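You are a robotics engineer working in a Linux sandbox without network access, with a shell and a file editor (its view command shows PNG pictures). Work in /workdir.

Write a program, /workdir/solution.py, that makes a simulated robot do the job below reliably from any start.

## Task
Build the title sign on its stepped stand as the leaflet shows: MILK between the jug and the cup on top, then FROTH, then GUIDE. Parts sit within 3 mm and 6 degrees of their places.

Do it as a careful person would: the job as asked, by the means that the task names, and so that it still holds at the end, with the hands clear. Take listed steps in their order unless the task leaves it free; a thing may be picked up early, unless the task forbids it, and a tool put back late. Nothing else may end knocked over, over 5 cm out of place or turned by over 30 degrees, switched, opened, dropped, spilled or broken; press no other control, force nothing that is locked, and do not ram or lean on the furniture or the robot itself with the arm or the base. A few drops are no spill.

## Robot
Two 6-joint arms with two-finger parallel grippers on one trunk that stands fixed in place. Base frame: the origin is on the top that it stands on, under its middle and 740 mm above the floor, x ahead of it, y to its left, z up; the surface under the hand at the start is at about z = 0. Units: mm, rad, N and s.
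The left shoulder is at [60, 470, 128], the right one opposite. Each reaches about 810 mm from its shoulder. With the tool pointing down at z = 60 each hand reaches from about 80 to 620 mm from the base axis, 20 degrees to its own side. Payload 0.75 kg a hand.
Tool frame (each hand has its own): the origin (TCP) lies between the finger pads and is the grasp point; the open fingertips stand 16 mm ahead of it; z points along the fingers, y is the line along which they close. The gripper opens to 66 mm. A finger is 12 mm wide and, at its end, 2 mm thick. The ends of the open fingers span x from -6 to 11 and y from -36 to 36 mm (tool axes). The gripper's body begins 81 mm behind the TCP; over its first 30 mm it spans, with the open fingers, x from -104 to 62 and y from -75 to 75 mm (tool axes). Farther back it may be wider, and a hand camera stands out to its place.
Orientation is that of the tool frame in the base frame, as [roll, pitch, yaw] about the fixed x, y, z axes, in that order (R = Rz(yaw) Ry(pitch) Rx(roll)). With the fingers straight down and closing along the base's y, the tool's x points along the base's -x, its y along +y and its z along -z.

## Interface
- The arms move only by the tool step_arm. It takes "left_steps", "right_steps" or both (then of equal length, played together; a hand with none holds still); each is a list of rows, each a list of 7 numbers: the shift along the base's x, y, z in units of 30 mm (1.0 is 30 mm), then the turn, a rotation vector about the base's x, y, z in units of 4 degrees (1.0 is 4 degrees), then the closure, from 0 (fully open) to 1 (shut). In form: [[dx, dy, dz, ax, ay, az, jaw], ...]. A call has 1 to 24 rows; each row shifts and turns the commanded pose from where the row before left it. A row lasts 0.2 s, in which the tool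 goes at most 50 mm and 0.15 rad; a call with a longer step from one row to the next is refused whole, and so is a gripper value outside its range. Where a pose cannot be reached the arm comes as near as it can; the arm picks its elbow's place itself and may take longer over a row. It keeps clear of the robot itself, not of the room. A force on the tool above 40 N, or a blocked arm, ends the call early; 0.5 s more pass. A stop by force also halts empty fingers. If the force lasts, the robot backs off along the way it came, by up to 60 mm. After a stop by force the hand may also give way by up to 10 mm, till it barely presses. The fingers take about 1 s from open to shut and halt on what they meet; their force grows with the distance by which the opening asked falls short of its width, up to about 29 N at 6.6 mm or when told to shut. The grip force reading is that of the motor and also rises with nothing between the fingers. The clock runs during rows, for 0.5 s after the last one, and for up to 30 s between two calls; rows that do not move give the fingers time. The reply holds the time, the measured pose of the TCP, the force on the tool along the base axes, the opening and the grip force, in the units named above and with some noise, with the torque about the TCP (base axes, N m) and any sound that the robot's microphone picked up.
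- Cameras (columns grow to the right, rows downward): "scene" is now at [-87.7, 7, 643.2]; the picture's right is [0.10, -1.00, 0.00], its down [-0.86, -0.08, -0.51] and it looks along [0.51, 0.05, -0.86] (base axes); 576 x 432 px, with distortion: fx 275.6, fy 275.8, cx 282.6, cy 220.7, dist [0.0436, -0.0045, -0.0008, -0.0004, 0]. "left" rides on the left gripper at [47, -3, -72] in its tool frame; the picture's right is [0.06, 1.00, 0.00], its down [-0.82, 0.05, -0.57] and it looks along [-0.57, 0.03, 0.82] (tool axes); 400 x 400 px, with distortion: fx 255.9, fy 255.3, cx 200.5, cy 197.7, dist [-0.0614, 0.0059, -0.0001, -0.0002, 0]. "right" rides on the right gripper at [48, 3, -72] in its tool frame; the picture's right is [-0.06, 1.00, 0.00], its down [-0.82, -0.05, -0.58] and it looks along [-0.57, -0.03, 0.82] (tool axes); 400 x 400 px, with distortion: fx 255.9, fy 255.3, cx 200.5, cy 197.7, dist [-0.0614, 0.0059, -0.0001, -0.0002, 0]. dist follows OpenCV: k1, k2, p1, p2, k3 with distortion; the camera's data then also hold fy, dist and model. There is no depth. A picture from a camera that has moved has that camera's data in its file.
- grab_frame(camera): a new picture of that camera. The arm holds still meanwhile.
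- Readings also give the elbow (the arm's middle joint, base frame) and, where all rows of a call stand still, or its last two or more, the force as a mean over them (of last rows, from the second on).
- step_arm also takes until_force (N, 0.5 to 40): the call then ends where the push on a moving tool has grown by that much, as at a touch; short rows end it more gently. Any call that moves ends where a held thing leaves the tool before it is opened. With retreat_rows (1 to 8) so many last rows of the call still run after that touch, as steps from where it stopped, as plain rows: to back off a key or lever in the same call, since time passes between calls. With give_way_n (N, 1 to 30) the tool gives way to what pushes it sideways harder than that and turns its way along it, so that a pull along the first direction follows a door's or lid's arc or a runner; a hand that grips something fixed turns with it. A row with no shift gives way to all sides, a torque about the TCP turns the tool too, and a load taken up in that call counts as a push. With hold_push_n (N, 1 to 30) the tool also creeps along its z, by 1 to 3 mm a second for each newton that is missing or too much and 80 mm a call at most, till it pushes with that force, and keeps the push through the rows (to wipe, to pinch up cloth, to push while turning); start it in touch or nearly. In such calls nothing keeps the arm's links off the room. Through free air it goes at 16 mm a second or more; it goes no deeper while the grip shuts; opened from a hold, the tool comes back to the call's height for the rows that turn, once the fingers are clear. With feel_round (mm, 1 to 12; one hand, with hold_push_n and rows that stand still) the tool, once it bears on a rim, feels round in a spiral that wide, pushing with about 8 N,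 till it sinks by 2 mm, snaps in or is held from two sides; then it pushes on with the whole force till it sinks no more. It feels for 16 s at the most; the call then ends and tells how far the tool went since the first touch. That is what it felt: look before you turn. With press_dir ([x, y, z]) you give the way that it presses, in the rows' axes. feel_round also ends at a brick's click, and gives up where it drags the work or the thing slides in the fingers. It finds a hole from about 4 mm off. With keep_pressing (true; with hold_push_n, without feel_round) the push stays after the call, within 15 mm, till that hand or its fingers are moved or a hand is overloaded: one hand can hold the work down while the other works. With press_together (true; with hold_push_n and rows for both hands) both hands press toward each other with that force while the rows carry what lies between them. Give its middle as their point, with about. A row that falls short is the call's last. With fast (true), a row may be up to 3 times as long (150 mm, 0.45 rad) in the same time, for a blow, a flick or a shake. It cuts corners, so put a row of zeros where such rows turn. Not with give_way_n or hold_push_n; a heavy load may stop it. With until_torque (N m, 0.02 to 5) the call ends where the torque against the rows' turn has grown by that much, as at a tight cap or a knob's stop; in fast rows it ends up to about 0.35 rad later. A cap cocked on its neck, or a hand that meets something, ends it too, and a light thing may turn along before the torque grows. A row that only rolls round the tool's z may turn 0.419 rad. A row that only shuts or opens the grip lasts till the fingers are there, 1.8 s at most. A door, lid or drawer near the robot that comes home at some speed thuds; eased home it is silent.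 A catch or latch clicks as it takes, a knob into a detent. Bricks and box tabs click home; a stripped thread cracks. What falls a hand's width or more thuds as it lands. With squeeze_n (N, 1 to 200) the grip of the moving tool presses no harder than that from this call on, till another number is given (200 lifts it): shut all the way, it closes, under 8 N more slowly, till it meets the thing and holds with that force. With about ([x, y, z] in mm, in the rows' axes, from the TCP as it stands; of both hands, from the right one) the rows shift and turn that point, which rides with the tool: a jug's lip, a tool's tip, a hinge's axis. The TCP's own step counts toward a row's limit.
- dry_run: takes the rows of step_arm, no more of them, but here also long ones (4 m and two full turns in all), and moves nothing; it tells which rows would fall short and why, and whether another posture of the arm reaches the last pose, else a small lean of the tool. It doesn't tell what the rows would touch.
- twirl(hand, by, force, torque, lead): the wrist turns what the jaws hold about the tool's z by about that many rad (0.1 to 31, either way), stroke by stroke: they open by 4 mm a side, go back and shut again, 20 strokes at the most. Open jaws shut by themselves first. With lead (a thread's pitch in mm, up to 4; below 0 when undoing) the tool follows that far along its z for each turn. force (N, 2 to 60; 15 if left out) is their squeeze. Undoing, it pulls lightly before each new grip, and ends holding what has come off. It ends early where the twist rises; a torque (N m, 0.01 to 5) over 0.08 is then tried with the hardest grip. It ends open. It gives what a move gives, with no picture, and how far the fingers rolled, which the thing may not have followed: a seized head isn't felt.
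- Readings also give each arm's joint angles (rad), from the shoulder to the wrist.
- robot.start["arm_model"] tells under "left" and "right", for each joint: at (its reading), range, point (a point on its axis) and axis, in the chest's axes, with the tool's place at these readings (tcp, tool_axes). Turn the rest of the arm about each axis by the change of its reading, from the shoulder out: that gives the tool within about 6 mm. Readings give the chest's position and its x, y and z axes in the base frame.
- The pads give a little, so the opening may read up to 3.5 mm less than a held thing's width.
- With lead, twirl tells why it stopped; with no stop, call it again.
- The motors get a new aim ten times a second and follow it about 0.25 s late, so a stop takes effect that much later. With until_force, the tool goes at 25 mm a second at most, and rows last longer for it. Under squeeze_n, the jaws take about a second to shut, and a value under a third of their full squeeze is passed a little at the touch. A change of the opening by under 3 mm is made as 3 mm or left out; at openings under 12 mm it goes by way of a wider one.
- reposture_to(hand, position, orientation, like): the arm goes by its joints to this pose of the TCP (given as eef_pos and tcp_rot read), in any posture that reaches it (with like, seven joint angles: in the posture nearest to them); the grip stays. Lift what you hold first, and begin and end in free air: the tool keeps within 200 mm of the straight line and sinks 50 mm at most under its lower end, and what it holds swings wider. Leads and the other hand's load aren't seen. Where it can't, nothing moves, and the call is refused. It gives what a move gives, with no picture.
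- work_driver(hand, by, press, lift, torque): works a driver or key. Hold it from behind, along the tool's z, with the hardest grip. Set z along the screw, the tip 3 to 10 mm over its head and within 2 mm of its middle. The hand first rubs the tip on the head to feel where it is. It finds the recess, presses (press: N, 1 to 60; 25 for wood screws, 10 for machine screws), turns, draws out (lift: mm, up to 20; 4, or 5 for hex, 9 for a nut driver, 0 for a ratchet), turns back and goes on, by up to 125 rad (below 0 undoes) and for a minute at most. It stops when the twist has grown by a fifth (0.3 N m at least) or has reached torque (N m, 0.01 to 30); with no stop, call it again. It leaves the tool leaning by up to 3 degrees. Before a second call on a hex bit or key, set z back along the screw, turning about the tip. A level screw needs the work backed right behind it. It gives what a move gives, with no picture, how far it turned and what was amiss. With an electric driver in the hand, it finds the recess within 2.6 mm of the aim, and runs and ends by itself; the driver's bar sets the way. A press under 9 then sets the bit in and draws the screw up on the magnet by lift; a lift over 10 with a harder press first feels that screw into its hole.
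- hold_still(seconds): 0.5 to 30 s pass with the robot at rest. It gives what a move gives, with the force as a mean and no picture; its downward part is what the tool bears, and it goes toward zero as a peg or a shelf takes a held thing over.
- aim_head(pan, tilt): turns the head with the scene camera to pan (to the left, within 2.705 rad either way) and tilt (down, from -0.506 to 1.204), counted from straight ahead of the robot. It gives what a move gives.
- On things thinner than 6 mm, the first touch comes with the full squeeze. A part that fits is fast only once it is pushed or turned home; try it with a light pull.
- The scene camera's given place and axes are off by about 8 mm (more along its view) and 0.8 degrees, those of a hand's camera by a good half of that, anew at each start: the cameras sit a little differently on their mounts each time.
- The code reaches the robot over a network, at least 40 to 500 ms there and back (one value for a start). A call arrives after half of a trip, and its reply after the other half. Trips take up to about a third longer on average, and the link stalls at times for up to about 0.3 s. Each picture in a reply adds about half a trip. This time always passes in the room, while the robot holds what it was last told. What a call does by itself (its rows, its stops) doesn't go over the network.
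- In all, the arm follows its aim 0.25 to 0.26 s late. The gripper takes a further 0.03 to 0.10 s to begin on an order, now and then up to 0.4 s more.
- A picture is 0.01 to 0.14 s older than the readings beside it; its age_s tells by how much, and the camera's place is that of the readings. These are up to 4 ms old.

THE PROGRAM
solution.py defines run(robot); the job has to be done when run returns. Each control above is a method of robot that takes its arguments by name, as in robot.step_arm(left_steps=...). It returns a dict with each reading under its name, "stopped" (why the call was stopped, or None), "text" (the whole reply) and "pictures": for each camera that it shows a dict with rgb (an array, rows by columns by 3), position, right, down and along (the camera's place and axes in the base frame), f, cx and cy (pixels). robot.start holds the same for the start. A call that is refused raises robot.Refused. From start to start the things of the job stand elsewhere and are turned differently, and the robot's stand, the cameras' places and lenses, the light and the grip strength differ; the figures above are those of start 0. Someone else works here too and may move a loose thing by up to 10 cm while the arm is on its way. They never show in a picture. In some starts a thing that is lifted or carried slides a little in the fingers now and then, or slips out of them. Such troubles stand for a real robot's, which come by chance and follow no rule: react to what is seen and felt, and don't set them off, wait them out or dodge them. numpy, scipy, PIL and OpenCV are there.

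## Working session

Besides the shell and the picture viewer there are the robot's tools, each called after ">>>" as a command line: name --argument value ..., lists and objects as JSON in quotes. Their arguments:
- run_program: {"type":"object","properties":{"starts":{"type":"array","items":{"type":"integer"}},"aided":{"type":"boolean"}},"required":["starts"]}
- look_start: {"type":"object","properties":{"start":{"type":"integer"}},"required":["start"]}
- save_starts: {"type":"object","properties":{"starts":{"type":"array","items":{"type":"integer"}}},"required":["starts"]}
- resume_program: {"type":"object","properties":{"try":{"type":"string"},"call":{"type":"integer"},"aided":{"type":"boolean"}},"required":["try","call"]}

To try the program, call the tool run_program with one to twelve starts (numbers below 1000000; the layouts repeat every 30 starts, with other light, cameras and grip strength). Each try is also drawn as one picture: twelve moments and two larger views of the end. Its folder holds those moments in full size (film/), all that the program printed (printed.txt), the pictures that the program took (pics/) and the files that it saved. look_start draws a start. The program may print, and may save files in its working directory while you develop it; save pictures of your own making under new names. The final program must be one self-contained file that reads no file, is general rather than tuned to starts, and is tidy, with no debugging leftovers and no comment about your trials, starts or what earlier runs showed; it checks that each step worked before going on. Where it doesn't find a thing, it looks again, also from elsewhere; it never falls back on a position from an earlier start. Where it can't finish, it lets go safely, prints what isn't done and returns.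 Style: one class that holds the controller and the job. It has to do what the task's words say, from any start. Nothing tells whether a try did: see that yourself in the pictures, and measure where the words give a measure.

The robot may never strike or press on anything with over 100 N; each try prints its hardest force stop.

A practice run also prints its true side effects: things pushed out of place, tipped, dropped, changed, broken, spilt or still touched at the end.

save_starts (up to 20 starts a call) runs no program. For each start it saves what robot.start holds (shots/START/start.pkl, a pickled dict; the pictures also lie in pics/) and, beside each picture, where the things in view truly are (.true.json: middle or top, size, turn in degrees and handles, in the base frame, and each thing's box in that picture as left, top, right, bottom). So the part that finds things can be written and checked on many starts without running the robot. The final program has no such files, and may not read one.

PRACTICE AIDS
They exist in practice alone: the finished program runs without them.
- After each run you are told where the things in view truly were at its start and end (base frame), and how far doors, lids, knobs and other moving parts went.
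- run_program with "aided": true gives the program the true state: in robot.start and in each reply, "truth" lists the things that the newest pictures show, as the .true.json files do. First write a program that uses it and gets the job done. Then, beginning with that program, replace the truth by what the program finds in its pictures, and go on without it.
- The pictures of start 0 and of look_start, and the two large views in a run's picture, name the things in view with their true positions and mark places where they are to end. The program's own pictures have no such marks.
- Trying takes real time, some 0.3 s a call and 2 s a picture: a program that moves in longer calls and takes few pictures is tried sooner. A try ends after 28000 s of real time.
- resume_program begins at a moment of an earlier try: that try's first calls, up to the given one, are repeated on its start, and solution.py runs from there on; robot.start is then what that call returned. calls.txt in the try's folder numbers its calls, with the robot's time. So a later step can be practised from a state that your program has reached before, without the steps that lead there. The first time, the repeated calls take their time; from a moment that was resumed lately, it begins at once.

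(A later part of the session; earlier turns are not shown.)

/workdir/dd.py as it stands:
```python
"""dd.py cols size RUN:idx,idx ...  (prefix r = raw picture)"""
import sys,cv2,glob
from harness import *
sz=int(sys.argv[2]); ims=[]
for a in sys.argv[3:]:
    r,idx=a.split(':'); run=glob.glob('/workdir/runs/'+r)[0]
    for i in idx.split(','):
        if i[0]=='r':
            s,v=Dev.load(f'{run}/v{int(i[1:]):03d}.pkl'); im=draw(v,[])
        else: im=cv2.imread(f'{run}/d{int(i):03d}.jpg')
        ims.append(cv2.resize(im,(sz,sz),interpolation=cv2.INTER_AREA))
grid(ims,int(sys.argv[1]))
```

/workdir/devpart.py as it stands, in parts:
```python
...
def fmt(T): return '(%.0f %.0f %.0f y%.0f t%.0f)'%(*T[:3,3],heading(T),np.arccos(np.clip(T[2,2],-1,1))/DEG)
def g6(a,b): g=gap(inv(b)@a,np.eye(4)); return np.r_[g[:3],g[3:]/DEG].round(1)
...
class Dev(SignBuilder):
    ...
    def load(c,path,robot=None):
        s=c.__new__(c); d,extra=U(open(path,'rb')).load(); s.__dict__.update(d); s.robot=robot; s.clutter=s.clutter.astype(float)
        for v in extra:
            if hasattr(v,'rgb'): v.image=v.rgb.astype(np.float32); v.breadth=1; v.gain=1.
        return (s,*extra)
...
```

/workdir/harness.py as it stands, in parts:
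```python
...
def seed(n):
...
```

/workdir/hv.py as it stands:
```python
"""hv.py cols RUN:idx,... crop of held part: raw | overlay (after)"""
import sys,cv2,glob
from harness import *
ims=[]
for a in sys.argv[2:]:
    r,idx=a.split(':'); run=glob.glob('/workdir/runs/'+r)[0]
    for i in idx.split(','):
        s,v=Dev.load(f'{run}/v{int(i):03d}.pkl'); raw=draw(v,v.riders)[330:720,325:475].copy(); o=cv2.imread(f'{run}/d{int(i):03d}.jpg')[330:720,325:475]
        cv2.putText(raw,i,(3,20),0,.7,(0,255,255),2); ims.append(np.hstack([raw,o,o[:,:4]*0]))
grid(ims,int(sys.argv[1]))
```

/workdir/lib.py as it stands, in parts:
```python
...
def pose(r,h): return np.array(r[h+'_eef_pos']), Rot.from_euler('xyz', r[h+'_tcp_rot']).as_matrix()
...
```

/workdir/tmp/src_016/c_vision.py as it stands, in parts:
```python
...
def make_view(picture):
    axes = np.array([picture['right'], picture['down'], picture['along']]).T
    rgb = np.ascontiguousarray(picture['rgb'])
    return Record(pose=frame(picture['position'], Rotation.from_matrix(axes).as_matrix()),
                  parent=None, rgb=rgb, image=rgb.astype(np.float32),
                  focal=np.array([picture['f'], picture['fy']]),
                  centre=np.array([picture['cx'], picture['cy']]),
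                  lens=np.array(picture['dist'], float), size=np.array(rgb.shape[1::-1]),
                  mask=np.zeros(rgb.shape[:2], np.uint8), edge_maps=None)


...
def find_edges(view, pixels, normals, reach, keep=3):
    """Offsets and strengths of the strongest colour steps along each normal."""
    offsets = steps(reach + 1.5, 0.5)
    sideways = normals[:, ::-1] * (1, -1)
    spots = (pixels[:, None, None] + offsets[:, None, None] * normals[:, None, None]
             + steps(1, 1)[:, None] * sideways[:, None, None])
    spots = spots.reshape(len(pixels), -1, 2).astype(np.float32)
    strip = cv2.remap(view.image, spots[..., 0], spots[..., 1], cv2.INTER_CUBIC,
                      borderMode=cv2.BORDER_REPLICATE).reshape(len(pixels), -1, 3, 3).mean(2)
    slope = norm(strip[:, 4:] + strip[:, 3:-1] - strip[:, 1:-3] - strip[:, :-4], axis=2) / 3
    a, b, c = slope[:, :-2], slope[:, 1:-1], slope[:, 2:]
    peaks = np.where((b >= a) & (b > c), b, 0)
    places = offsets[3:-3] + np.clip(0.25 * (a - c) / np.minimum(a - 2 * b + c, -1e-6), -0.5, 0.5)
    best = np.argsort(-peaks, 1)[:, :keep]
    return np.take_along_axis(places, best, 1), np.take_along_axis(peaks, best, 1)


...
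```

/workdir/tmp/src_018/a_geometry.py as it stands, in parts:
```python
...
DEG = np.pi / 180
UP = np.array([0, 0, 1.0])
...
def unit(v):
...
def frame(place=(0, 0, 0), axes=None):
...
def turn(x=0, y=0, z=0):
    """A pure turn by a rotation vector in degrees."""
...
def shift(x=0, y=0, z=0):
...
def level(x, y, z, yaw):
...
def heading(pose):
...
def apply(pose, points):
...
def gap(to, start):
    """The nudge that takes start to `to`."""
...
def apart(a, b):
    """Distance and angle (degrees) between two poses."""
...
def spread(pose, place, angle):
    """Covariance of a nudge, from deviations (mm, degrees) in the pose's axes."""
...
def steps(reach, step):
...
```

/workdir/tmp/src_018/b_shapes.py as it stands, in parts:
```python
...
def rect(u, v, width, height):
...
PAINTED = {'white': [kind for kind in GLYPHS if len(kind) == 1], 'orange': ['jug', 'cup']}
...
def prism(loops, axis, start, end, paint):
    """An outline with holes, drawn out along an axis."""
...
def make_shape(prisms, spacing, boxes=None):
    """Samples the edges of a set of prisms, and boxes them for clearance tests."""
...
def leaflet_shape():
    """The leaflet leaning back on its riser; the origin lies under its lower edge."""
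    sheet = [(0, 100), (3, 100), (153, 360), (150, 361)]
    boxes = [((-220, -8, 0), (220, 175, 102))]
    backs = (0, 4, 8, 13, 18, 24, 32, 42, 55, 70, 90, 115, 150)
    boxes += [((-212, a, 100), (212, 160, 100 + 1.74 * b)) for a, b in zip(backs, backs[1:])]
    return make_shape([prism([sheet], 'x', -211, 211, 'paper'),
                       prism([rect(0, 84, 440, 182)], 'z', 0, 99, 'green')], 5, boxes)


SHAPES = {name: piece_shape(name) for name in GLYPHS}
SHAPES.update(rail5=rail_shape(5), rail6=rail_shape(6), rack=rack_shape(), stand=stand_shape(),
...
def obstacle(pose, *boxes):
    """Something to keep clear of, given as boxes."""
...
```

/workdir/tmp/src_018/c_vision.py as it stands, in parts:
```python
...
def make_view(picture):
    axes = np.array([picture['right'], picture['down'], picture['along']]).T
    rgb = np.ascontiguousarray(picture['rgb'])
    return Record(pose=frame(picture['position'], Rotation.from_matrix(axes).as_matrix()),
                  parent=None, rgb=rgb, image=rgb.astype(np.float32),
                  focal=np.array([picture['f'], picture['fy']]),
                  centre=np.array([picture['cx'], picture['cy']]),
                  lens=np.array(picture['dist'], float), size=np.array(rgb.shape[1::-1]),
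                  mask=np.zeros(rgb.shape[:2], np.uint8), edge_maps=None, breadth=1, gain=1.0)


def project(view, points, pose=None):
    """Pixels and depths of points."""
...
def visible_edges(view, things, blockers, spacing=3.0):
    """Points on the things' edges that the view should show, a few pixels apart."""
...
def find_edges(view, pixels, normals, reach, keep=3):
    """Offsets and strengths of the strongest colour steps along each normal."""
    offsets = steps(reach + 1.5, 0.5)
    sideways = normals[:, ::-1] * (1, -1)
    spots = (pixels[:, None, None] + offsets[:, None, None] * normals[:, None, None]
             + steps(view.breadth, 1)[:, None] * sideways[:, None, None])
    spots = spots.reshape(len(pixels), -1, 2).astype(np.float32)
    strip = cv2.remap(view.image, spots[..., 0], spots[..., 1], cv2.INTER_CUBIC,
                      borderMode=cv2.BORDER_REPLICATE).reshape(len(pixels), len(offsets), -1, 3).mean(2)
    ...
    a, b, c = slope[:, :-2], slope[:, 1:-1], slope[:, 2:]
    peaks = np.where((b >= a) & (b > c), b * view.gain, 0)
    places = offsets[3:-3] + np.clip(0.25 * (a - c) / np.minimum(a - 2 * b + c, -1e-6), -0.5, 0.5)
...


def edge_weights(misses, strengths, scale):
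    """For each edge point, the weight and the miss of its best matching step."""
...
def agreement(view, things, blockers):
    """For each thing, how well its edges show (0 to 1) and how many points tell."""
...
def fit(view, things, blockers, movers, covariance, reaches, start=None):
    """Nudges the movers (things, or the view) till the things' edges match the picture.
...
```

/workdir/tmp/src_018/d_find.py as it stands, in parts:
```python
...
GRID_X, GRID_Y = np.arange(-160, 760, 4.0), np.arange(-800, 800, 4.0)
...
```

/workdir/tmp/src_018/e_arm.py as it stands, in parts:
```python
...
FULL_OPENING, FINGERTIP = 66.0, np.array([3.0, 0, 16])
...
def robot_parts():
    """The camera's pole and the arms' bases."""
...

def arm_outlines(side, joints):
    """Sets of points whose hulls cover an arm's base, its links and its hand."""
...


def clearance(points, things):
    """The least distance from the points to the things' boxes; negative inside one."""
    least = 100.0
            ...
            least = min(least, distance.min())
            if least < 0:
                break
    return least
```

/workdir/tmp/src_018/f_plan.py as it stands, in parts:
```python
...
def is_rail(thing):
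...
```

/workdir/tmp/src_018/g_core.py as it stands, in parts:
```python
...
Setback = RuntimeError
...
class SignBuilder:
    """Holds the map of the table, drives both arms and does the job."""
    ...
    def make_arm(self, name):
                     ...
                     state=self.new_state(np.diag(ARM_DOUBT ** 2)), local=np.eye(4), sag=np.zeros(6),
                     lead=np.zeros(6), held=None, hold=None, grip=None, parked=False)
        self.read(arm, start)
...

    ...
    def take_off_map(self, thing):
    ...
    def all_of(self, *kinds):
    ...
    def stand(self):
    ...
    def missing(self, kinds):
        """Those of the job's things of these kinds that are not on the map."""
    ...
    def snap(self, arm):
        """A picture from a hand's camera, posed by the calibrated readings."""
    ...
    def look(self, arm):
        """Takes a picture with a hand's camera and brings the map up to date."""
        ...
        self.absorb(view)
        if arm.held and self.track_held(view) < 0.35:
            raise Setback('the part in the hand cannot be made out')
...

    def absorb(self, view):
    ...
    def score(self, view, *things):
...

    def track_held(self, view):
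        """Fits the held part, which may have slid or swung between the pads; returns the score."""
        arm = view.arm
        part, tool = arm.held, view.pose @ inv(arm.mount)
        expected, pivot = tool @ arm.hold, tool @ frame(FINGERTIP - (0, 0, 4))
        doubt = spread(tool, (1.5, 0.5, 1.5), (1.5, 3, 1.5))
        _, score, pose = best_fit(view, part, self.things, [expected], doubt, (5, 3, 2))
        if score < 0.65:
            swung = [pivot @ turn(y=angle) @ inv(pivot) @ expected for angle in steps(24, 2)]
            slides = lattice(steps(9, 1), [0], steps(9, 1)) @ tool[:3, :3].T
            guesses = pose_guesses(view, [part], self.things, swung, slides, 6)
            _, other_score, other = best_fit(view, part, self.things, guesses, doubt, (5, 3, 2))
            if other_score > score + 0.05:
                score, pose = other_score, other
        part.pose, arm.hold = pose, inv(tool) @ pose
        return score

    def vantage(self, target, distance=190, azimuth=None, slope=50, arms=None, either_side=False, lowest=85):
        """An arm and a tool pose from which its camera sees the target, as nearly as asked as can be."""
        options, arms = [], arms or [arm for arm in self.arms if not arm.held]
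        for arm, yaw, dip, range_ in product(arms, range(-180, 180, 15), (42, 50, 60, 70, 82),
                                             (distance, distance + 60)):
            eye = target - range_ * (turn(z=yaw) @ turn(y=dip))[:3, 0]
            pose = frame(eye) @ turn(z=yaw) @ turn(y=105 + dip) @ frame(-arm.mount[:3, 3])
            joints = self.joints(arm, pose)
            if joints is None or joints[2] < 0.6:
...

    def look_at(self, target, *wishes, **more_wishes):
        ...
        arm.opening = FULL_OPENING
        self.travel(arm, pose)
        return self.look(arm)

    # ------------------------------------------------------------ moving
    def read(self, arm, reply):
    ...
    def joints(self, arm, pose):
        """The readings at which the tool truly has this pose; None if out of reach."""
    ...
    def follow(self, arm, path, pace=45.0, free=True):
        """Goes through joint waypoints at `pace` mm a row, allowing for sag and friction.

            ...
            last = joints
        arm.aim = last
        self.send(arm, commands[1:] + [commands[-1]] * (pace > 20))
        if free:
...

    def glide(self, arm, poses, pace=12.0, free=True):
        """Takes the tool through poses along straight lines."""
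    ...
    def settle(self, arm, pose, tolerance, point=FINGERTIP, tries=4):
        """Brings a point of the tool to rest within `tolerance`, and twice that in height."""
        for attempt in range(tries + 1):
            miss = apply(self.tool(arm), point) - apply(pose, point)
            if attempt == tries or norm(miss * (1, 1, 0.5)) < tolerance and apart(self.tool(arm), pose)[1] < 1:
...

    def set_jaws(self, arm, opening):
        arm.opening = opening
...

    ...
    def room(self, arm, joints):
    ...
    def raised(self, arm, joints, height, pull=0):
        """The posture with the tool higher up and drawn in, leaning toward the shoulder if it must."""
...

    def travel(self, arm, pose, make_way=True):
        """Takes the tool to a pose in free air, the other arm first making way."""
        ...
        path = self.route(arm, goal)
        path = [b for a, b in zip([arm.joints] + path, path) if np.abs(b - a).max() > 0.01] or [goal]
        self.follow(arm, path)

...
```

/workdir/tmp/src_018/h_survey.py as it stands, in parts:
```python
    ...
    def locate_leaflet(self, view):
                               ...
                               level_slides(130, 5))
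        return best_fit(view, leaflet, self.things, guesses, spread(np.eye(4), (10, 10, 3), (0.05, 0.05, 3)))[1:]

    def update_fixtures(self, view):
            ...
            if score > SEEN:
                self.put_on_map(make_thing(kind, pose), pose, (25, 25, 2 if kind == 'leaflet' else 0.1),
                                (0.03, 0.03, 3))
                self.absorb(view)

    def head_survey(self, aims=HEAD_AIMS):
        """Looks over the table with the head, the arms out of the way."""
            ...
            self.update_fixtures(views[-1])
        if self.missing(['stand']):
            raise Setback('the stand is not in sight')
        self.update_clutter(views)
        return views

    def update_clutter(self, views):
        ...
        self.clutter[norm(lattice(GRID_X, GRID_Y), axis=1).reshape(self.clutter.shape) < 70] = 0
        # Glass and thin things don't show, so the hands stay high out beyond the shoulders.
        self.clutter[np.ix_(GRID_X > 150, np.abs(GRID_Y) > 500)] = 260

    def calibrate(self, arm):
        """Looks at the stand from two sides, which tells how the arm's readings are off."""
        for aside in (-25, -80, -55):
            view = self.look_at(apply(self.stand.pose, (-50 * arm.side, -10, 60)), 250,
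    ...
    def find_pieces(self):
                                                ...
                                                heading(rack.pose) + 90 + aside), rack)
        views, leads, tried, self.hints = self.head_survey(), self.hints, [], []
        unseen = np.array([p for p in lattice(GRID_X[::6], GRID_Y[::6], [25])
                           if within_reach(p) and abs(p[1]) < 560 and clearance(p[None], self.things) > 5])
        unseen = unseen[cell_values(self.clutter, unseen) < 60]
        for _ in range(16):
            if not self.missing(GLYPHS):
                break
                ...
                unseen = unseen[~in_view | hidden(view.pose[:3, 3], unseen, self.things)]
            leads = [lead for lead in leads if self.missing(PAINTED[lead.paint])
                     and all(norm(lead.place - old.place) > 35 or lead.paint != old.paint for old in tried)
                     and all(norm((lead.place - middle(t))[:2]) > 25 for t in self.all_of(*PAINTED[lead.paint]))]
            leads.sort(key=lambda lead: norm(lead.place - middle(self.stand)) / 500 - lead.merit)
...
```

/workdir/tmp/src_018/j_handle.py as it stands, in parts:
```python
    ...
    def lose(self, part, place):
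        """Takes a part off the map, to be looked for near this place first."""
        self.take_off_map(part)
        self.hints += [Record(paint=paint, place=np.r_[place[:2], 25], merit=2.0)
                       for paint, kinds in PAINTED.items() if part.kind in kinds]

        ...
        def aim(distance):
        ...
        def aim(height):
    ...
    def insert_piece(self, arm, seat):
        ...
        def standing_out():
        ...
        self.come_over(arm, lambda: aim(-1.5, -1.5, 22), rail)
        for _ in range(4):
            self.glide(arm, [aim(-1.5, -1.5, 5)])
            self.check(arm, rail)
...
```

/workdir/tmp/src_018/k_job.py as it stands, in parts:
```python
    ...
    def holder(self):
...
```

View /workdir/tmp/a.png

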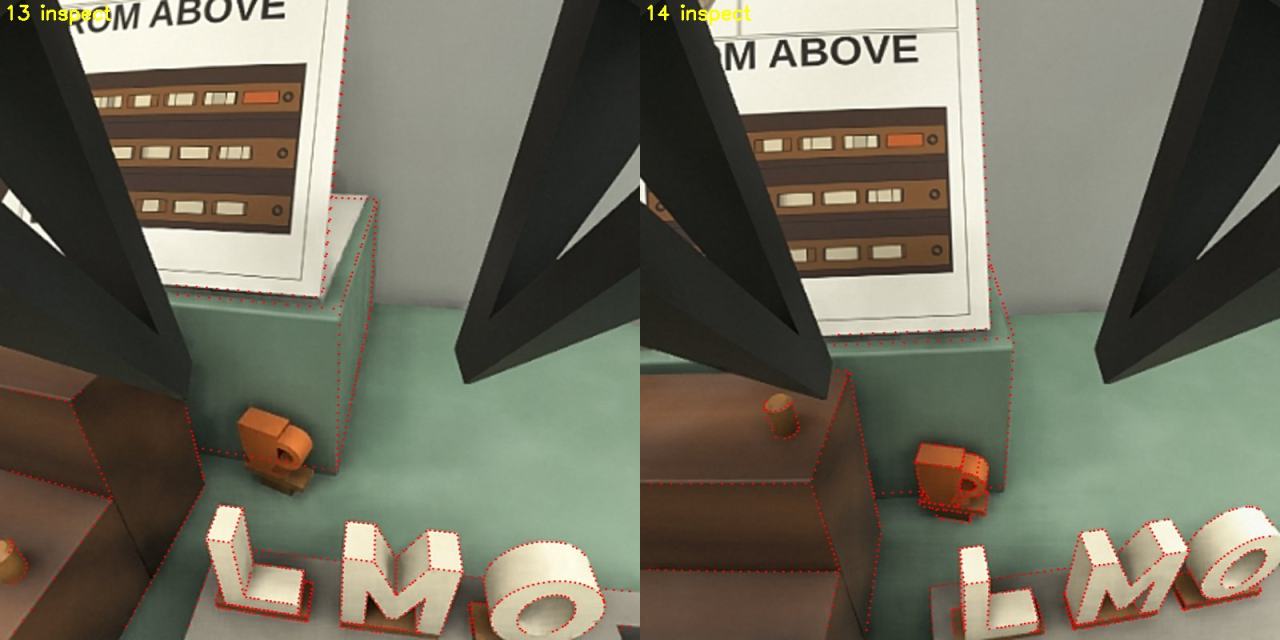

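```bash
cd /workdir && cat > tmp/p1.py <<'EOF'
import re
def sub(f,a,b,n=1):
    p='/workdir/src/'+f; s=open(p).read(); assert s.count(a)>=1,(f,a); assert n==0 or s.count(a)==n,(f,a,s.count(a)); open(p,'w').write(s.replace(a,b))
def between(f,a,b,new):
    p='/workdir/src/'+f; s=open(p).read(); i=s.index(a); j=s.index(b,i+1) if b else len(s); open(p,'w').write(s[:i]+new+s[j:])
EOF
cat > tmp/e1.py <<'EOF'
exec(open('/workdir/tmp/p1.py').read())
sub('c_vision.py',', edge_maps=None, breadth=1, gain=1.0)',', edge_maps=None)')
sub('c_vision.py','steps(view.breadth, 1)','steps(1, 1)')
sub('c_vision.py','b * view.gain, 0)','b, 0)')
between('g_core.py','    def track_held','    def vantage','''    def track_held(self, view):
        """Fits the held part, which may have slid down or swung between the pads; returns the score."""
        arm = view.arm
        part, tool = arm.held, view.pose @ inv(arm.mount)
        expected, pad, closing = tool @ arm.hold, tool @ frame(FINGERTIP - (0, 0, 4)), tool[:3, 1]
        lever = np.eye(6)
        lever[:3, 3:] = np.cross((expected - pad)[:3, 3], np.eye(3))
        doubt = lever @ spread(tool, (0.7, 0.5, 0.7), (1, 1.5, 1)) @ lever.T
        down, swing = -unit(UP - closing * closing[2]), 10 if arm.pressed else 3
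        angles = np.outer((2, 4, 7, 10, 14, 18) if is_rail(part) else (4, 8, 12, 16, 20), (1, -1)).flat
        best = Record(evidence=-np.inf)
        for drop, angle in [*product((0, 2, 4, 6, 8, 10, 13, -3), [0]), *product((0, 4), angles)]:
            part.pose = frame(drop * down) @ pad @ turn(y=angle) @ inv(pad) @ expected
            fit(view, [part], self.things + [part], [part], doubt, (3, 2, 2))
            (score,), (count,) = agreement(view, [part], self.things + [part])
            moved = gap(part.pose @ inv(expected) @ pad, pad)
            sunk, aside = moved[:3] @ down, moved[:3] @ np.cross(down, closing)
            oddness = norm([sunk / (5 if sunk > 0 else 1.5), aside / 1.5, moved[3:] @ closing / DEG / swing])
            evidence = (score - 0.15) * count - 3 * (oddness + bool(drop or angle))
            if evidence > best.evidence:
                best = Record(evidence=evidence, score=score * count / (count + 5), pose=part.pose)
        part.pose, arm.hold, arm.pressed = best.pose, inv(tool) @ best.pose, False
        return best.score

''')
sub('g_core.py','grip=None, parked=False)','grip=None, parked=False, pressed=False)')
sub('g_core.py','        arm.aim = last\n','        arm.aim, arm.pressed = last, arm.pressed or not free\n')
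sub('g_core.py','self.track_held(view) < 0.35','self.track_held(view) < 0.25')
sub('j_handle.py','''        self.take_off_map(part)
        self.glide(arm, [shift(z=18)''','''        self.take_off_map(part)
        arm.pressed = False
        self.glide(arm, [shift(z=18)''')
sub('e_arm.py','''            if least < 0:
                break
''','''            if least < -2:
                break
''')
EOF
python tmp/e1.py && ./build.sh && sed -i 's/; v.breadth=1; v.gain=1.$//' devpart.py && sed -i "s/            if hasattr(v,'rgb'): v.image=v.rgb.astype(np.float32)/&\n        for a in s.arms: a.pressed=getattr(a,'pressed',False)/" devpart.py && cat > trk.py <<'EOF'
def track(s,view,pressed):
    view.arm.pressed=pressed; return SignBuilder.track_held(s,view)
EOF
time python ev_held.py -s
```

```text
['-s'] first [0.6 0.6 0.5] 4 | still [0.3 0.2 0.3] 0 | slide [1.1 0.7 1.4] 2 | press [0.5 0.2 0.7] 1 | 131 [0.48 0.5  0.51]
_start1 K 75 [-0.  3.  0.] [ 0. -0. -0.] [ 0. -0. -0.] [ 0. -0. -0.]
start23 L 59 [-0.  3. -0.] [ 0.  0. -0.] [ 0.  0. -1.] [ 1.  0. -1.]
start23 G 209 [0. 0. 0.] [-0.  0.  0.] [-1.  0.  1.] [-3.  0.  4.]
_start4 D 235 [ 0.  0. -0.] [ 0. -0.  0.] [ 1.  5. -1.] [-0. -0.  0.]
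_start4 G 255 [-3. -0.  5.] [ 0.  0. -0.] [-0. -0. -0.] [-2. -0.  2.]
_start4 G 306 [-0. -0. -0.] [-0. -0. -0.] [-11.  -0.  16.] [-0. -0. -0.]
_start4 G 321 [-1. -4.  1.] [-0.  0. -0.] [-0.  0.  0.] [-0.  0.  0.]
real	1m27.466s
user	2m40.676s
sys	0m1.275s
```

```bash
cd /workdir && cat > tmp/e2.py <<'EOF'
exec(open('/workdir/tmp/p1.py').read())
between('g_core.py','        for attempt in range(tries + 1):\n            miss','    def set_jaws','''        before = np.inf
        for attempt in range(tries + 1):
            miss = apply(self.tool(arm), point) - apply(pose, point)
            if norm(miss) > max(6, 0.75 * before):
                raise Setback('something is in the way of the hand')
            if attempt == tries or norm(miss * (1, 1, 0.5)) < tolerance and apart(self.tool(arm), pose)[1] < 1:
                return miss
            self.glide(arm, [pose])
            before = norm(miss)

''')
sub('g_core.py','def travel(self, arm, pose, make_way=True):','def travel(self, arm, pose, pace=45.0, make_way=True):')
sub('g_core.py','or [goal]\n        self.follow(arm, path)','or [goal]\n        self.follow(arm, path, pace)')
sub('g_core.py','        self.travel(arm, pose)\n        return self.look(arm)','        self.travel(arm, pose, 25)\n        return self.look(arm)')
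sub('h_survey.py','''        if self.missing(['stand']):
            raise Setback('the stand is not in sight')
''','''        for kind in self.missing(('stand', 'leaflet')):
            raise Setback('the %s is not in sight' % kind)
''')
between('h_survey.py','        # Glass and thin','    def calibrate','''        # Glass and thin things don't show, so the hands stay high out beyond the shoulders.
        self.clutter[np.ix_(GRID_X > 150, np.abs(GRID_Y) > 500)] += 260
        self.clutter = self.clutter.clip(0, 300)
        self.obstacles = robot_parts() + [back_wall(self.all_of('leaflet')[0])]

''')
sub('e_arm.py','def arm_outlines','''def back_wall(leaflet):
    """The wall behind the leaflet's riser, and the other leaflets that stand along it."""
    return obstacle(shift(x=leaflet.pose[0, 3]), ((175, -1500, 0), (900, 1500, 1500)),
                    ((-35, 590, 0), (175, 1500, 400)), ((-35, -1500, 0), (175, -590, 400)))


def arm_outlines''')
sub('h_survey.py','abs(p[1]) < 560 and clearance(p[None], self.things) > 5]','abs(p[1]) < 560\n                           and clearance(p[None], self.things + self.obstacles) > 5]')
sub('h_survey.py',"            leads = [lead for lead in leads if self.missing(PAINTED[lead.paint])\n","            leads = [lead for lead in leads if self.missing(PAINTED[lead.paint])\n                     and clearance(lead.place[None], self.obstacles) > -20\n")
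sub('j_handle.py','''                self.look(arm)
                if standing_out() < 2:''','''                self.absorb(self.snap(arm))
                if standing_out() < (5 if attempt else 2.5):''')
sub('j_handle.py','''        for _ in range(4):
            self.glide(arm, [aim(-1.5, -1.5, 5)])''','''        for attempt in range(4):
            self.glide(arm, [aim(-1.5, -1.5, 5)])''')
sub('k_job.py','''        self.head_survey()

    def persist''','''        self.head_survey()
        if self.holder:
            self.holder.pressed = True
            self.look(self.holder)

    def persist''')
EOF
python tmp/e2.py && ./build.sh && python st.py 018_start24 'cup|jug|!' | head; grep -n "identify.*\(cup\|jug\)\|+ cup\|+ jug" runs/018_start24/log.txt | head -12 | cut -c1-200;  grep -n -A28 "PLAN.* cup" runs/018_start24/log.txt | head -60 | cut -c1-120
```

```text
== 018_start24
c282 v76 jug r SPOT f-1/10: -0
c300 v81 jug l f1/30: 11 o11 o4 -0 =.83
c327 v89 cup r f1/38: !out of reach@91
c341 v94 cup r f1/39: ?held.52@97 ?held.53@98 ?held.52@99 ?held.39@100 10 o9 o9 ?held.47@101 9 o9 o9 ?held.41@102 4 -0 =.30 OFF@104 !the cup is not to be seen@104 !searching: no place to look from@113 !searching: no place to look 
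c1021 v260 E l f-1/0: 4 0 =.85 =.80 =.82 =.72 =.73 =.77 =.87 =.72 =.74 =.83 =.81 =.00 =.74 =.00 =.80 =.73 =.71 =.80 =.72 =.00 =.70 =.73 =.78 =.65 =.71 =.84 =.77 =.72 =.77 =.83 =.88 =.71 =.78 =.88 =.86 =.61 =.63 =.74 =.80 =.70 =.67
34:     identify cup 35 0.65 (381 -187 11 y-128 t0); cup 34 0.63 (381 -187 11 y-127 t0); cup 23 0.57 (387 -179 11 y52 t0); cup 23 0.57 (387 -179 11 y53 t0);
36:     identify cup 28 0.60 (382 -187 11 y-127 t0); cup 28 0.60 (382 -187 11 y-127 t0); cup -0 0.38 (381 -200 11 y143 t0); cup -1 0.36 (375 -196 11 y-37 t0);
37:     + cup (381 -187 11 y-128 t0)
40:     identify jug 59 0.64 (377 -285 11 y-7 t0); jug 59 0.64 (377 -285 11 y-7 t0); jug -32 0.25 (377 -283 11 y-17 t0); jug -39 0.21 (377 -278 11 y-32 t0);
42:     identify jug 60 0.67 (377 -285 11 y-7 t0); jug 59 0.67 (377 -285 11 y-7 t0); jug -23 0.28 (376 -286 11 y-16 t0); jug -30 0.24 (366 -276 11 y-91 t0);
43:     + jug (377 -285 11 y-7 t0)
302:PLAN c327 t598 (0, 5) cup right final cost 7.8 f1 lean 38 at [-6.  0. 21.] cpu 0.3
303-  view 90 r take c330 t610 sc 0.58 [ 0.2 -0.4  0.3  0.   0.1 -0. ] low: stand 0.27/49
304-     confirm cup 0.69 -> 0.69 own 0.69
305-     settle [-0.5 -1.1  1.3] 1
306-  view 91 r take c332 t612 sc 0.52 [-0.1 -0.2  0.1  0.  -0.   0. ] low: stand 0.19/38
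307-     confirm cup 0.59 -> 0.59 own 0.59
308-     settle [ 0.3  0.3 -0.1] 1
309-PRINT Setback: out of reach
310-  view 92 h head_survey c337 t622 sc 0.73 [-0.3  0.1  0.1 -0.   0.   0. ] low:
311-  view 93 h head_survey c339 t624 sc 0.76 [-0.3  0.3 -0.1 -0.   0.   0. ] low:
312-  view 94 h head_survey c341 t628 sc 0.76 [ 0.1 -0.1  0.3  0.   0.  -0. ] low:
313:PLAN c341 t628 (0, 5) cup right final cost 12.8 f1 lean 39 at [-6.  0. 21.] cpu 0.3
314-  view 95 r take c343 t635 sc 0.59 [-0.  -0.2  0.4  0.   0.1  0.1] low: stand 0.32/64
315-     confirm cup 0.73 -> 0.73 own 0.73
316-     settle [-1.6  0.3  0.4] 1
317-  view 96 r take c345 t637 sc 0.38 [-0.2 -0.2  0.4  0.  -0.   0. ] low: stand 0.22/51 cup 0.44/133
318-     confirm cup 0.43 -> 0.59 own 0.59
319-     settle [-1.3 -0.2 -2.5] 1
320-     settle [ 0.4 -0.1 -0.1] 3
321-     shut 11.0
322-  view 97 r take c352 t646 sc 0.25 [0. 0. 0. 0. 0. 0.] low: stand 0.25/73
323-     held 0.52 [-4.2 -0.2 -3.5 -0.  11.1  0.1]
324-  view 98 r check c354 t652 sc 0.69 [ 0.1  0.2 -0.1 -0.   0.1  0.1] low: stand 0.41/97
325-     held 0.53 [ 0.1  0.3 -0.1  0.1 -0.6 -0.1]
326-     confirm stand 0.69 -> 0.69 own 0.39
327-  view 99 r check c356 t655 sc 0.73 [ 0.1  0.2 -0.  -0.   0.  -0.1] low:
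328-     held 0.52 [ 0.  -0.   0.   0.  -0.1  0.1]
329-     confirm rail6 0.72 -> 0.72 own 0.79
330-  view 100 r check c358 t658 sc 0.67 [ 0.2  0.   0.  -0.1 -0.  -0. ] low: stand 0.22/59 jug 0.46/57
331-     held 0.39 [ 0.2 -0.   0.4  0.1  0.3  0.1]
332-     confirm rail6 0.67 -> 0.67 own 0.78
333-     settle [-0.1  1.6  0.9] 4
334-     press3 [ 2.6 -2.6  3.6] -> [ 3.3 -3.6 10.1  2.7  3.6 -0.2]
335-     press9 [ 2.6 -0.6  5.6] -> [ 1.7 -1.6  8.8  3.1  3.4 -0.2]
336-     press9 [ 4.6 -0.6  5.6] -> [ 3.8 -1.5  8.9  3.   3.1  0.1]
337-  view 101 r check c368 t677 sc 0.72 [-0.2  0.1 -0.1 -0.  -0.1 -0.1] low: stand 0.24/68
338-     held 0.47 [-0.1 -0.  -0.7 -0.4 -0.7 -0.4]
339-     confirm rail6 0.71 -> 0.71 own 0.77
340-     settle [-0.4  0.3 -0.3] 1
341-     press3 [ 2.6 -2.6  3.6] -> [ 1.1 -5.5  9.4  3.2  3.8 -0.1]
```

```bash
cd /workdir && sed -n 31,36p runs/018_start24/log.txt | cut -c1-60; python dd.py 3 440 018_start24:r12,r13,90,96,r97,r104
```

```text
  view 11 h head_survey c29 t69 sc 0.80 [ 0.1 -0.2  0.4  0. 
 inspect orange [ 384. -186.   25.] 2.9
  view 12 r inspect c31 t74 sc 0.87 [-0.8 -0.3  1.   0.  -0.
     identify cup 35 0.65 (381 -187 11 y-128 t0); cup 34 0.6
  view 13 r inspect c33 t80 sc 0.65 [-0.  -0.3  0.4 -0.1  0.
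     identify cup 28 0.60 (382 -187 11 y-127 t0); cup 28 0.6
```

View /workdir/tmp/a.png

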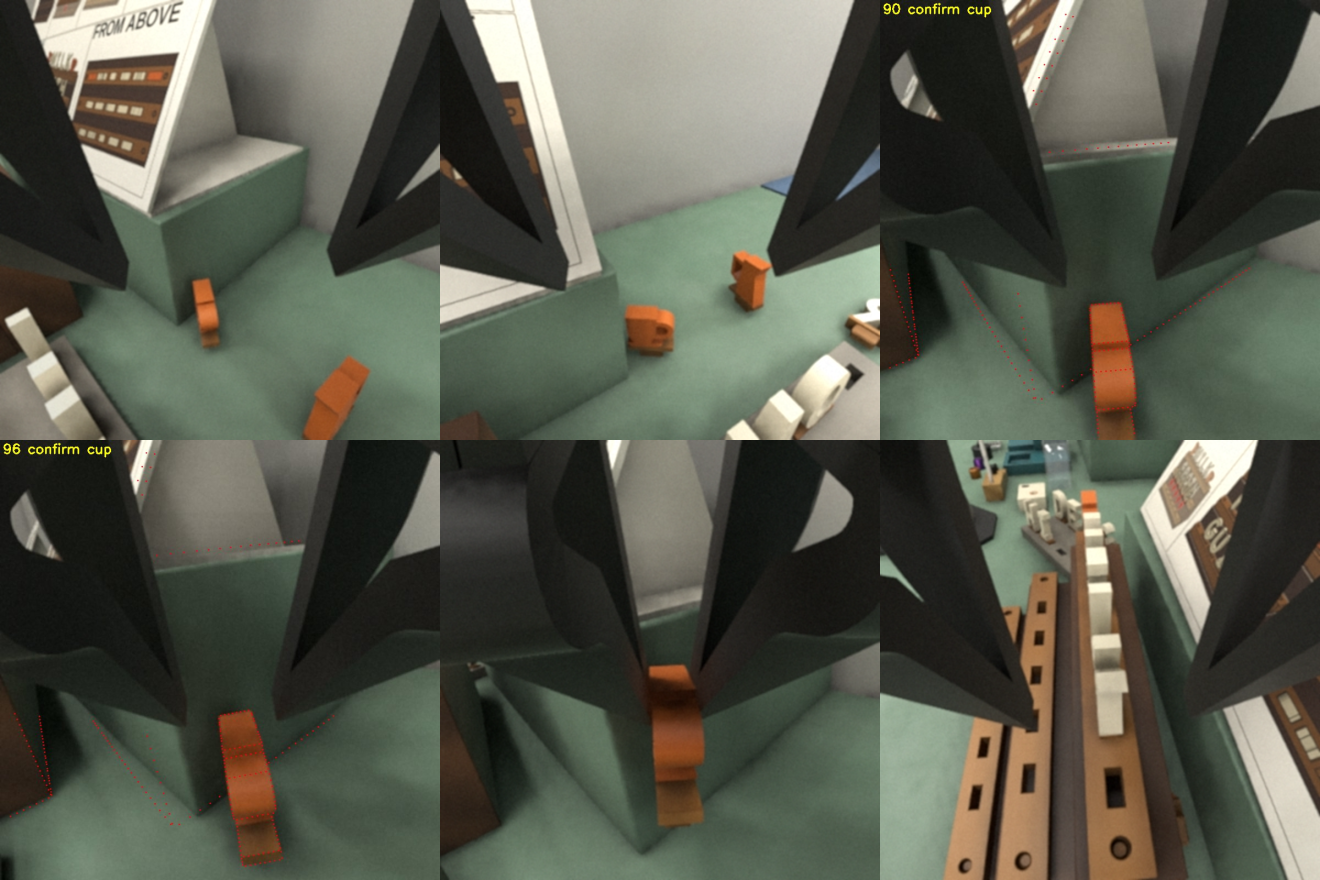

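```bash
cd /workdir && cat > t34.py <<'EOF'
from harness import *
os.chdir('/workdir/tmp')
for a in sys.argv[1:]:
    r,idx=a.split(':'); run=glob.glob('/workdir/runs/'+r)[0]; h=None
    for i in idx.split(','):
        s,v=Dev.load(f'{run}/v{int(i.strip("p")):03d}.pkl')
        if h is not None: v.arm.hold=h; v.arm.held.pose=s.tool(v.arm)@h
        h0=v.arm.hold; SignBuilder.absorb(s,v); v.arm.pressed='p' in i; sc=SignBuilder.track_held(s,v); h=v.arm.hold
        sys.stdout.write('%s %s %.2f %s\n'%(i,v.arm.held.kind,sc,g6(h,h0)))
EOF
python t34.py 018_start24:97,98,99,100 018_start1:173,174,175
cat > t35.py <<'EOF'
from harness import *
os.chdir('/workdir/tmp')
data=[]
for st,idx in ((1,(9,10,11,13,14,215,232)),(24,(9,10,11,12,13,90,96,104)),(0,(3,4,5,6,9,10,11)),(10,(3,4,5,6,9,10,11))):
    vs=[]
    for i in idx:
        s,v=Dev.load('/workdir/runs/018_start%d/v%03d.pkl'%(st,i)); L=s.all_of('leaflet')[0]; s.things=[t for t in s.things if t is not L]
        SignBuilder.absorb(s,v); vs.append((v,s.things))
    data.append([level(*L.pose[:2,3],0,heading(L.pose)),vs])
def shape(p):
    z0,y1,z1,w,f,b,W,H=p
    return make_shape([prism([[(0,z0),(3,z0),(y1+3,z1-1),(y1,z1)]],'x',-w,w,'paper'),prism([[(-W,f),(W,f),(W,b),(-W,b)]],'z',0,H,'green')],5)
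p=np.array([100,150,361,211,-7,175,220,99.])
def edges(p,poses):
    out=[]; sh=shape(p)
    for pose,(_,vs) in zip(poses,data):
        for v,th in vs:
            t=Record(kind='l',shape=sh,pose=pose,parent=None); out.append((v,pose,visible_edges(v,[t],th+[t])))
    return out
def deform(loc,p,q):
    # local point moves with the parameters
    o=loc.copy(); sheet=loc[:,2]>p[7]+.2
    t=((loc[:,2]-p[0])/(p[2]-p[0]))[sheet]
    o[sheet,2]+=(1-t)*(q[0]-p[0])+t*(q[2]-p[2]); o[sheet,1]+=t*(q[1]-p[1]); o[sheet,0]*=q[3]/p[3]
    r=~sheet; t=(loc[r,1]-p[4])/(p[5]-p[4]); o[r,1]+=(1-t)*(q[4]-p[4])+t*(q[5]-p[5]); o[r,0]*=q[6]/p[6]; o[r,2]*=q[7]/p[7]
    return o
poses=[d[0] for d in data]
for reach in (12,10,8,6,5,4,3,3):
    E=edges(p,poses); M=[]
    for v,pose,e in E:
        if len(e.owner)<5: continue
        off,stg=find_edges(v,e.pixels,e.normals,reach); w,m=edge_weights(off,stg,reach*.7); M.append((v,[i for i,P in enumerate(poses) if P is pose][0],e,w,m))
    def res(x):
        P=[level(x[8+3*i],x[9+3*i],0,0)@poses[i]@turn(z=x[10+3*i]) for i in range(len(poses))]
        return np.concatenate([(((project(v,apply(P[i],deform(e.local,p,p+x[:8])))[0]-e.pixels)*e.normals).sum(1)-m)*np.sqrt(w) for v,i,e,w,m in M]+[x*.02])
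    x=least_squares(res,np.zeros(8+3*len(poses)),loss='cauchy',f_scale=reach/4).x
    poses=[level(x[8+3*i],x[9+3*i],0,0)@poses[i]@turn(z=x[10+3*i]) for i in range(len(poses))]; p=p+x[:8]; p[0]=max(p[0],p[7]+.5)
    sys.stdout.write(str(p.round(1))+' '.join(fmt(P) for P in poses)+'\n')
EOF
python t35.py
```

```text
97 cup 0.45 [ 0.2 -0.2 -1.7  0.  -0.1  0.2]
98 cup 0.56 [-0.1  0.2 -0.1  0.1  0.1 -0.1]
99 cup 0.55 [ 0.1  0.   0.  -0.  -0.1 -0.1]
100 cup 0.47 [ 0.1 -0.1  0.2 -0.1  0.3  0.1]
[105.4 151.  365.  210.3  -5.7 193.7 218.8  99.8](530 -87 0 y-90 t0) (380 57 0 y-93 t0) (529 8 0 y-90 t0) (432 16 0 y-90 t0)
[106.2 151.5 366.  210.2  -4.4 200.4 218.6 100.2](529 -87 0 y-90 t0) (380 57 0 y-93 t0) (528 8 0 y-90 t0) (431 16 0 y-90 t0)
[106.5 151.5 366.2 210.2  -3.4 201.6 218.7 100.6](529 -87 0 y-90 t0) (380 57 0 y-93 t0) (527 8 0 y-90 t0) (431 17 0 y-91 t0)
[106.4 151.3 366.4 210.2  -3.4 202.3 218.9 100.6](529 -87 0 y-90 t0) (380 57 0 y-93 t0) (527 8 0 y-90 t0) (431 17 0 y-91 t0)
[106.4 151.1 366.4 210.2  -3.5 203.2 219.1 100.5](529 -87 0 y-90 t0) (380 57 0 y-93 t0) (527 8 0 y-90 t0) (431 17 0 y-91 t0)
[106.4 151.2 366.4 210.2  -3.8 204.5 219.3 100.1](529 -87 0 y-90 t0) (380 57 0 y-93 t0) (528 8 0 y-90 t0) (430 17 0 y-91 t0)
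[106.4 151.3 366.4 210.2  -4.3 205.2 219.5  99.8](529 -87 0 y-90 t0) (380 57 0 y-93 t0) (528 8 0 y-90 t0) (430 17 0 y-91 t0)
[106.3 151.2 366.4 210.2  -4.9 206.2 219.6  99.5](529 -87 0 y-90 t0) (380 57 0 y-93 t0) (528 8 0 y-90 t0) (430 17 0 y-91 t0)Traceback (most recent call last):
  File "/workdir/t34.py", line 8, in <module>
    h0=v.arm.hold; SignBuilder.absorb(s,v); v.arm.pressed='p' in i; sc=SignBuilder.track_held(s,v); h=v.arm.hold
                                                                       ~~~~~~~~~~~~~~~~~~~~~~^^^^^
  File "/workdir/core.py", line 1227, in track_held
    angles = np.outer((2, 4, 7, 10, 14, 18) if is_rail(part) else (4, 8, 12, 16, 20), (1, -1)).flat
                                               ~~~~~~~^^^^^^
  File "/workdir/core.py", line 903, in is_rail
    return thing.kind.startswith('rail')
           ^^^^^^^^^^
AttributeError: 'NoneType' object has no attribute 'kind'
```

```bash
cd /workdir && cat > tmp/e3.py <<'EOF'
exec(open('/workdir/tmp/p1.py').read())
between('b_shapes.py','    sheet = [(0, 100)','SHAPES = {','''    sheet = [(0, 106), (3, 106), (154, 365), (151, 366)]
    boxes = [((-221, -8, 0), (221, 210, 102))]
    backs = (0, 4, 8, 13, 18, 24, 32, 42, 55, 70, 90, 115, 151)
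    boxes += [((-212, a, 100), (212, 190, 106 + 1.73 * b)) for a, b in zip(backs, backs[1:])]
    return make_shape([prism([sheet], 'x', -210, 210, 'paper'),
                       prism([rect(0, 101, 440, 212)], 'z', 0, 100, 'green')], 5, boxes)


''')
sub('h_survey.py','spread(np.eye(4), (10, 10, 3), (0.05, 0.05, 3)))[1:]','spread(np.eye(4), (10, 10, 1), (0.05, 0.05, 3)))[1:]')
sub('h_survey.py','''pose, (25, 25, 2 if kind == 'leaflet' else 0.1),
                                (0.03, 0.03, 3))''','''pose, (25, 25, 0.1), (0.03, 0.03, 3))''')
sub('e_arm.py','((175, -1500, 0), (900, 1500, 1500))','((190, -1500, 0), (900, 1500, 1500))')
sub('e_arm.py','(175, 1500, 400)','(190, 1500, 400)')
sub('e_arm.py','(175, -590, 400)','(190, -590, 400)')
EOF
python tmp/e3.py && ./build.sh
python - <<'EOF'
from harness import *
os.chdir('/workdir/tmp')
out=[]
for n in range(0,30,2):
    s,v=seed(n); L=s.all_of('leaflet')[0]; out.append('%d:%.2f(%.0f)'%(n,s.score(v,L),L.pose[0,3]))
sys.stdout.write(' '.join(out)+'\n')
EOF
python st.py 018_start10 | cut -c1-200 | sed -n 8,32p
```

```text
c307 v61 M r f1/30: 12 o10 o6 10 o10 6 0 =.82
c343 v71 K l f-1/30: 7 1 o0 =.72
c369 v79 jug r f1/38: 4 0 =.76
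c398 v87 cup r f1/38: ?held.42@89 ?held.47@91 ?held.41@92 ?held.44@93 5 1 ?held.38@94 =.76
c427 v95 O r f1/10: 4 1 o2 =.83
c453 v103 R r f1/20: 2 1 o1 =.88
c479 v111 T r f1/10: 6 1 =.80
c502 v119 F l f1/0: 14 o14 o14 14 o14 o14 14 o14 o14 14 o13 o14 !the F does not go into its@128
c558 v131 F l f1/0: 13 o13 o13 12 o12 o12 11 o11 o12 12 o12 o12 !the F does not go into its@137
c609 v140 F l f1/0: 11 o11 o11 11 o12 o12 11 o11 o12 12 o11 o12 !the F does not go into its@146
c657 v149 F l SPOT f1/0: !no clear way@149
c663 v152 F l SPOT f1/0: !no clear way@152
c669 v155 F l SPOT f1/0: !no clear way@155 !no clear way@155 !no clear way@158 !no clear way@161 !no clear way@164 !no clear way@167 !no clear way@170 !no clear way@170 !no clear way@173 !no clear way
c892 v265 F l SPOT f1/0: !no clear way@265
c899 v268 F l SPOT f1/0: !no clear way@268
c905 v271 F l SPOT f1/0: !no clear way@271
c911 v274 F l SPOT f1/0: !no clear way@274
c917 v277 F l SPOT f1/0: !no clear way@277
c923 v280 F l SPOT f1/0: !no clear way@280 !no clear way@280 !no clear way@283 !no clear way@286 !no clear way@289 !no clear way@292 !no clear way@295 !no clear way@295 !no clear way@298 !no clear wayTraceback (most recent call last):
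  File "<stdin>", line 5, in <module>
  File "/workdir/core.py", line 1200, in score
    scores, counts = agreement(view, things, self.things + view.riders)
                                                           ^^^^^^^^^^^
AttributeError: 'types.SimpleNamespace' object has no attribute 'riders'
```

```bash
cd /workdir && grep -n -A24 "PLAN c502" runs/018_start10/log.txt | cut -c1-110; grep -n "PLAN c657" runs/018_start10/log.txt; ls runs/018_start10/plan1[45]*; python hv.py 4 018_start10:122,123,125,126,127,132,141,146
```

```text
392:PLAN c502 t682 (1, 0) F left final cost 1.6 f1 lean 0 at [-8.  0. 33.] cpu 0.5
393-  view 120 l take c505 t692 sc 0.72 [-0.5 -0.3 -0.4 -0.1 -0.  -0.1] low:
394-     confirm F 0.78 -> 0.78 own 0.78
395-     settle [ 0.2 -0.5  1. ] 1
396-  view 121 l take c507 t694 sc 0.74 [-0.1 -0.1 -0.  -0.1  0.1 -0. ] low:
397-     confirm F 0.80 -> 0.80 own 0.80
398-     settle [-0.2  0.4 -0.7] 1
399-     settle [ 0.6 -0.2  0.6] 1
400-     shut 11.0
401-  view 122 l take c512 t700 sc 0.77 [-0.3 -0.1 -0.4 -0.  -0.   0. ] low:
402-     held 0.72 [-12.7   0.    4.6  -0.1  21.    0. ]
403-  view 123 l check c514 t703 sc 0.71 [ 0.  -0.7 -0.3 -0.1  0.   0. ] low:
404-     held 0.73 [-0.  0. -0. -0.  0. -0.]
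405-     confirm stand 0.71 -> 0.71 own 0.63
406-  view 124 l check c516 t706 sc 0.70 [ 0.1 -0.1 -0.3  0.  -0.   0. ] low: rail6 0.48/66 R 0.48/178
407-     held 0.72 [-0.  -0.   0.1 -0.   0.  -0. ]
408-     confirm rail5 0.71 -> 0.71 own 0.75
409-  view 125 l check c518 t708 sc 0.68 [ 0.4  0.   0.3 -0.  -0.1  0. ] low: rail6 0.45/58 R 0.45/183
410-     held 0.74 [-0.   0.  -0.   0.   0.   0.1]
411-     confirm rail5 0.69 -> 0.69 own 0.72
412-     settle [-1.9  0.5 -0.9] 4
413-     press3 [ 2.6 -2.6  3.6] -> [ 1.8  4.9 13.6  3.9  2.1  0.5]
414-     press9 [ 2.6 -0.6  5.6] -> [ 1.5  4.  13.5  3.4  2.2  0.8]
415-     press9 [ 4.6 -0.6  5.6] -> [ 2.2  4.7 13.6  3.8  2.6  0.2]
416-  view 126 l check c528 t728 sc 0.67 [-0.   0.2 -0.3 -0.  -0.1 -0. ] low: rail6 0.48/59 R 0.13/186
519:PLAN c657 t981 (1, 0) F left spot (145 0 11 y0 t0) cost 15.6 f1 lean 0 at [-8.  0. 33.] cpu 0.8
runs/018_start10/plan141.pkl
runs/018_start10/plan150.pkl
runs/018_start10/plan153.pkl
runs/018_start10/plan156.pkl
```

View /workdir/tmp/a.png

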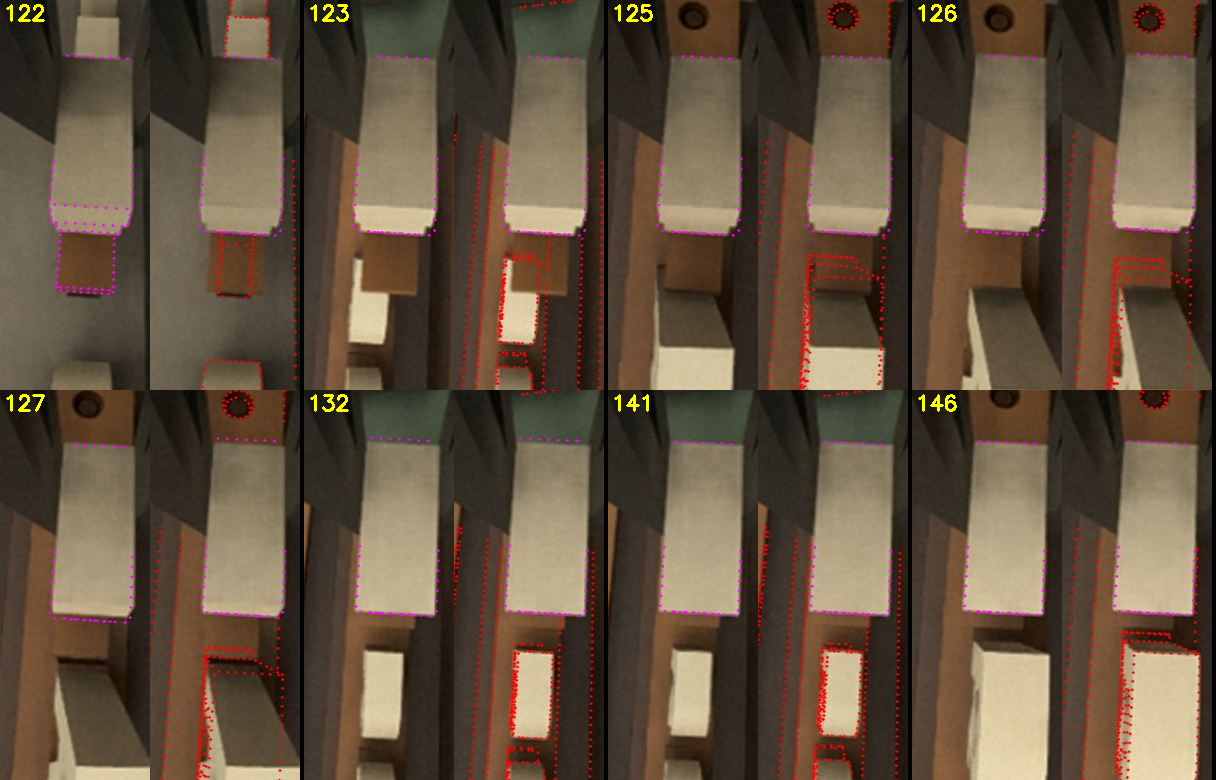

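```bash
cd /workdir && cat > t36.py <<'EOF'
from harness import *
os.chdir('/workdir/tmp')
P_=lambda *a: sys.stdout.write(' '.join(map(str,a))+'\n')
s,=Dev.load('/workdir/runs/018_start10/plan150.pkl',types.SimpleNamespace(calls=0,time=0,dry_run=lambda **k:{'text':''}))
a=s.holder; pose=level(145,0,11,0)
T=shift(z=30)@pose@inv(a.hold); P_(g6(a.hold,inv(a.grip.pose)),fmt(T),T[:3,2]); j=s.joints(a,T); P_(j,s.room(a,j),a.joints,s.room(a,a.joints))
for h in (0,50,100,200,250):
    for pull in (0,80):
        q=s.raised(a,j,h,pull); P_(h,pull,None if q is None else s.room(a,q))
EOF
python t36.py; python t34.py 018_start10:122,123,124,125
```

```text
[-16.5   0.1   3.8  -0.3  22.4   0.1] (133 -0 85 y-0 t158) [ 0.38  0.   -0.92]
[ 1.6   0.47  1.45 -0.45  1.24 -1.41] [-16.61  30.  ] [ 0.   -0.61  1.86 -0.02  1.83 -0.01] [100.   173.36]
0 0 [-16.61  30.  ]
0 80 [ 9.87 30.  ]
50 0 [-16.61  80.  ]
50 80 [10. 80.]
100 0 [-16.61 130.  ]
100 80 [ 17.22 130.  ]
200 0 [  0.18 230.  ]
200 80 [ 12.83 230.  ]
250 0 [ 16.09 279.57]
250 80 [ 12.83 280.  ]
122 F 0.62 [ 0.3  0.   0.1 -0.  -0.2  0. ]
123 F 0.75 [ 0.   0.   0.  -0.  -0.1 -0. ]
124 F 0.72 [ 0.2  0.   0.1  0.  -0.2 -0. ]
125 F 0.77 [-0. -0.  0. -0.  0.  0.]
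```

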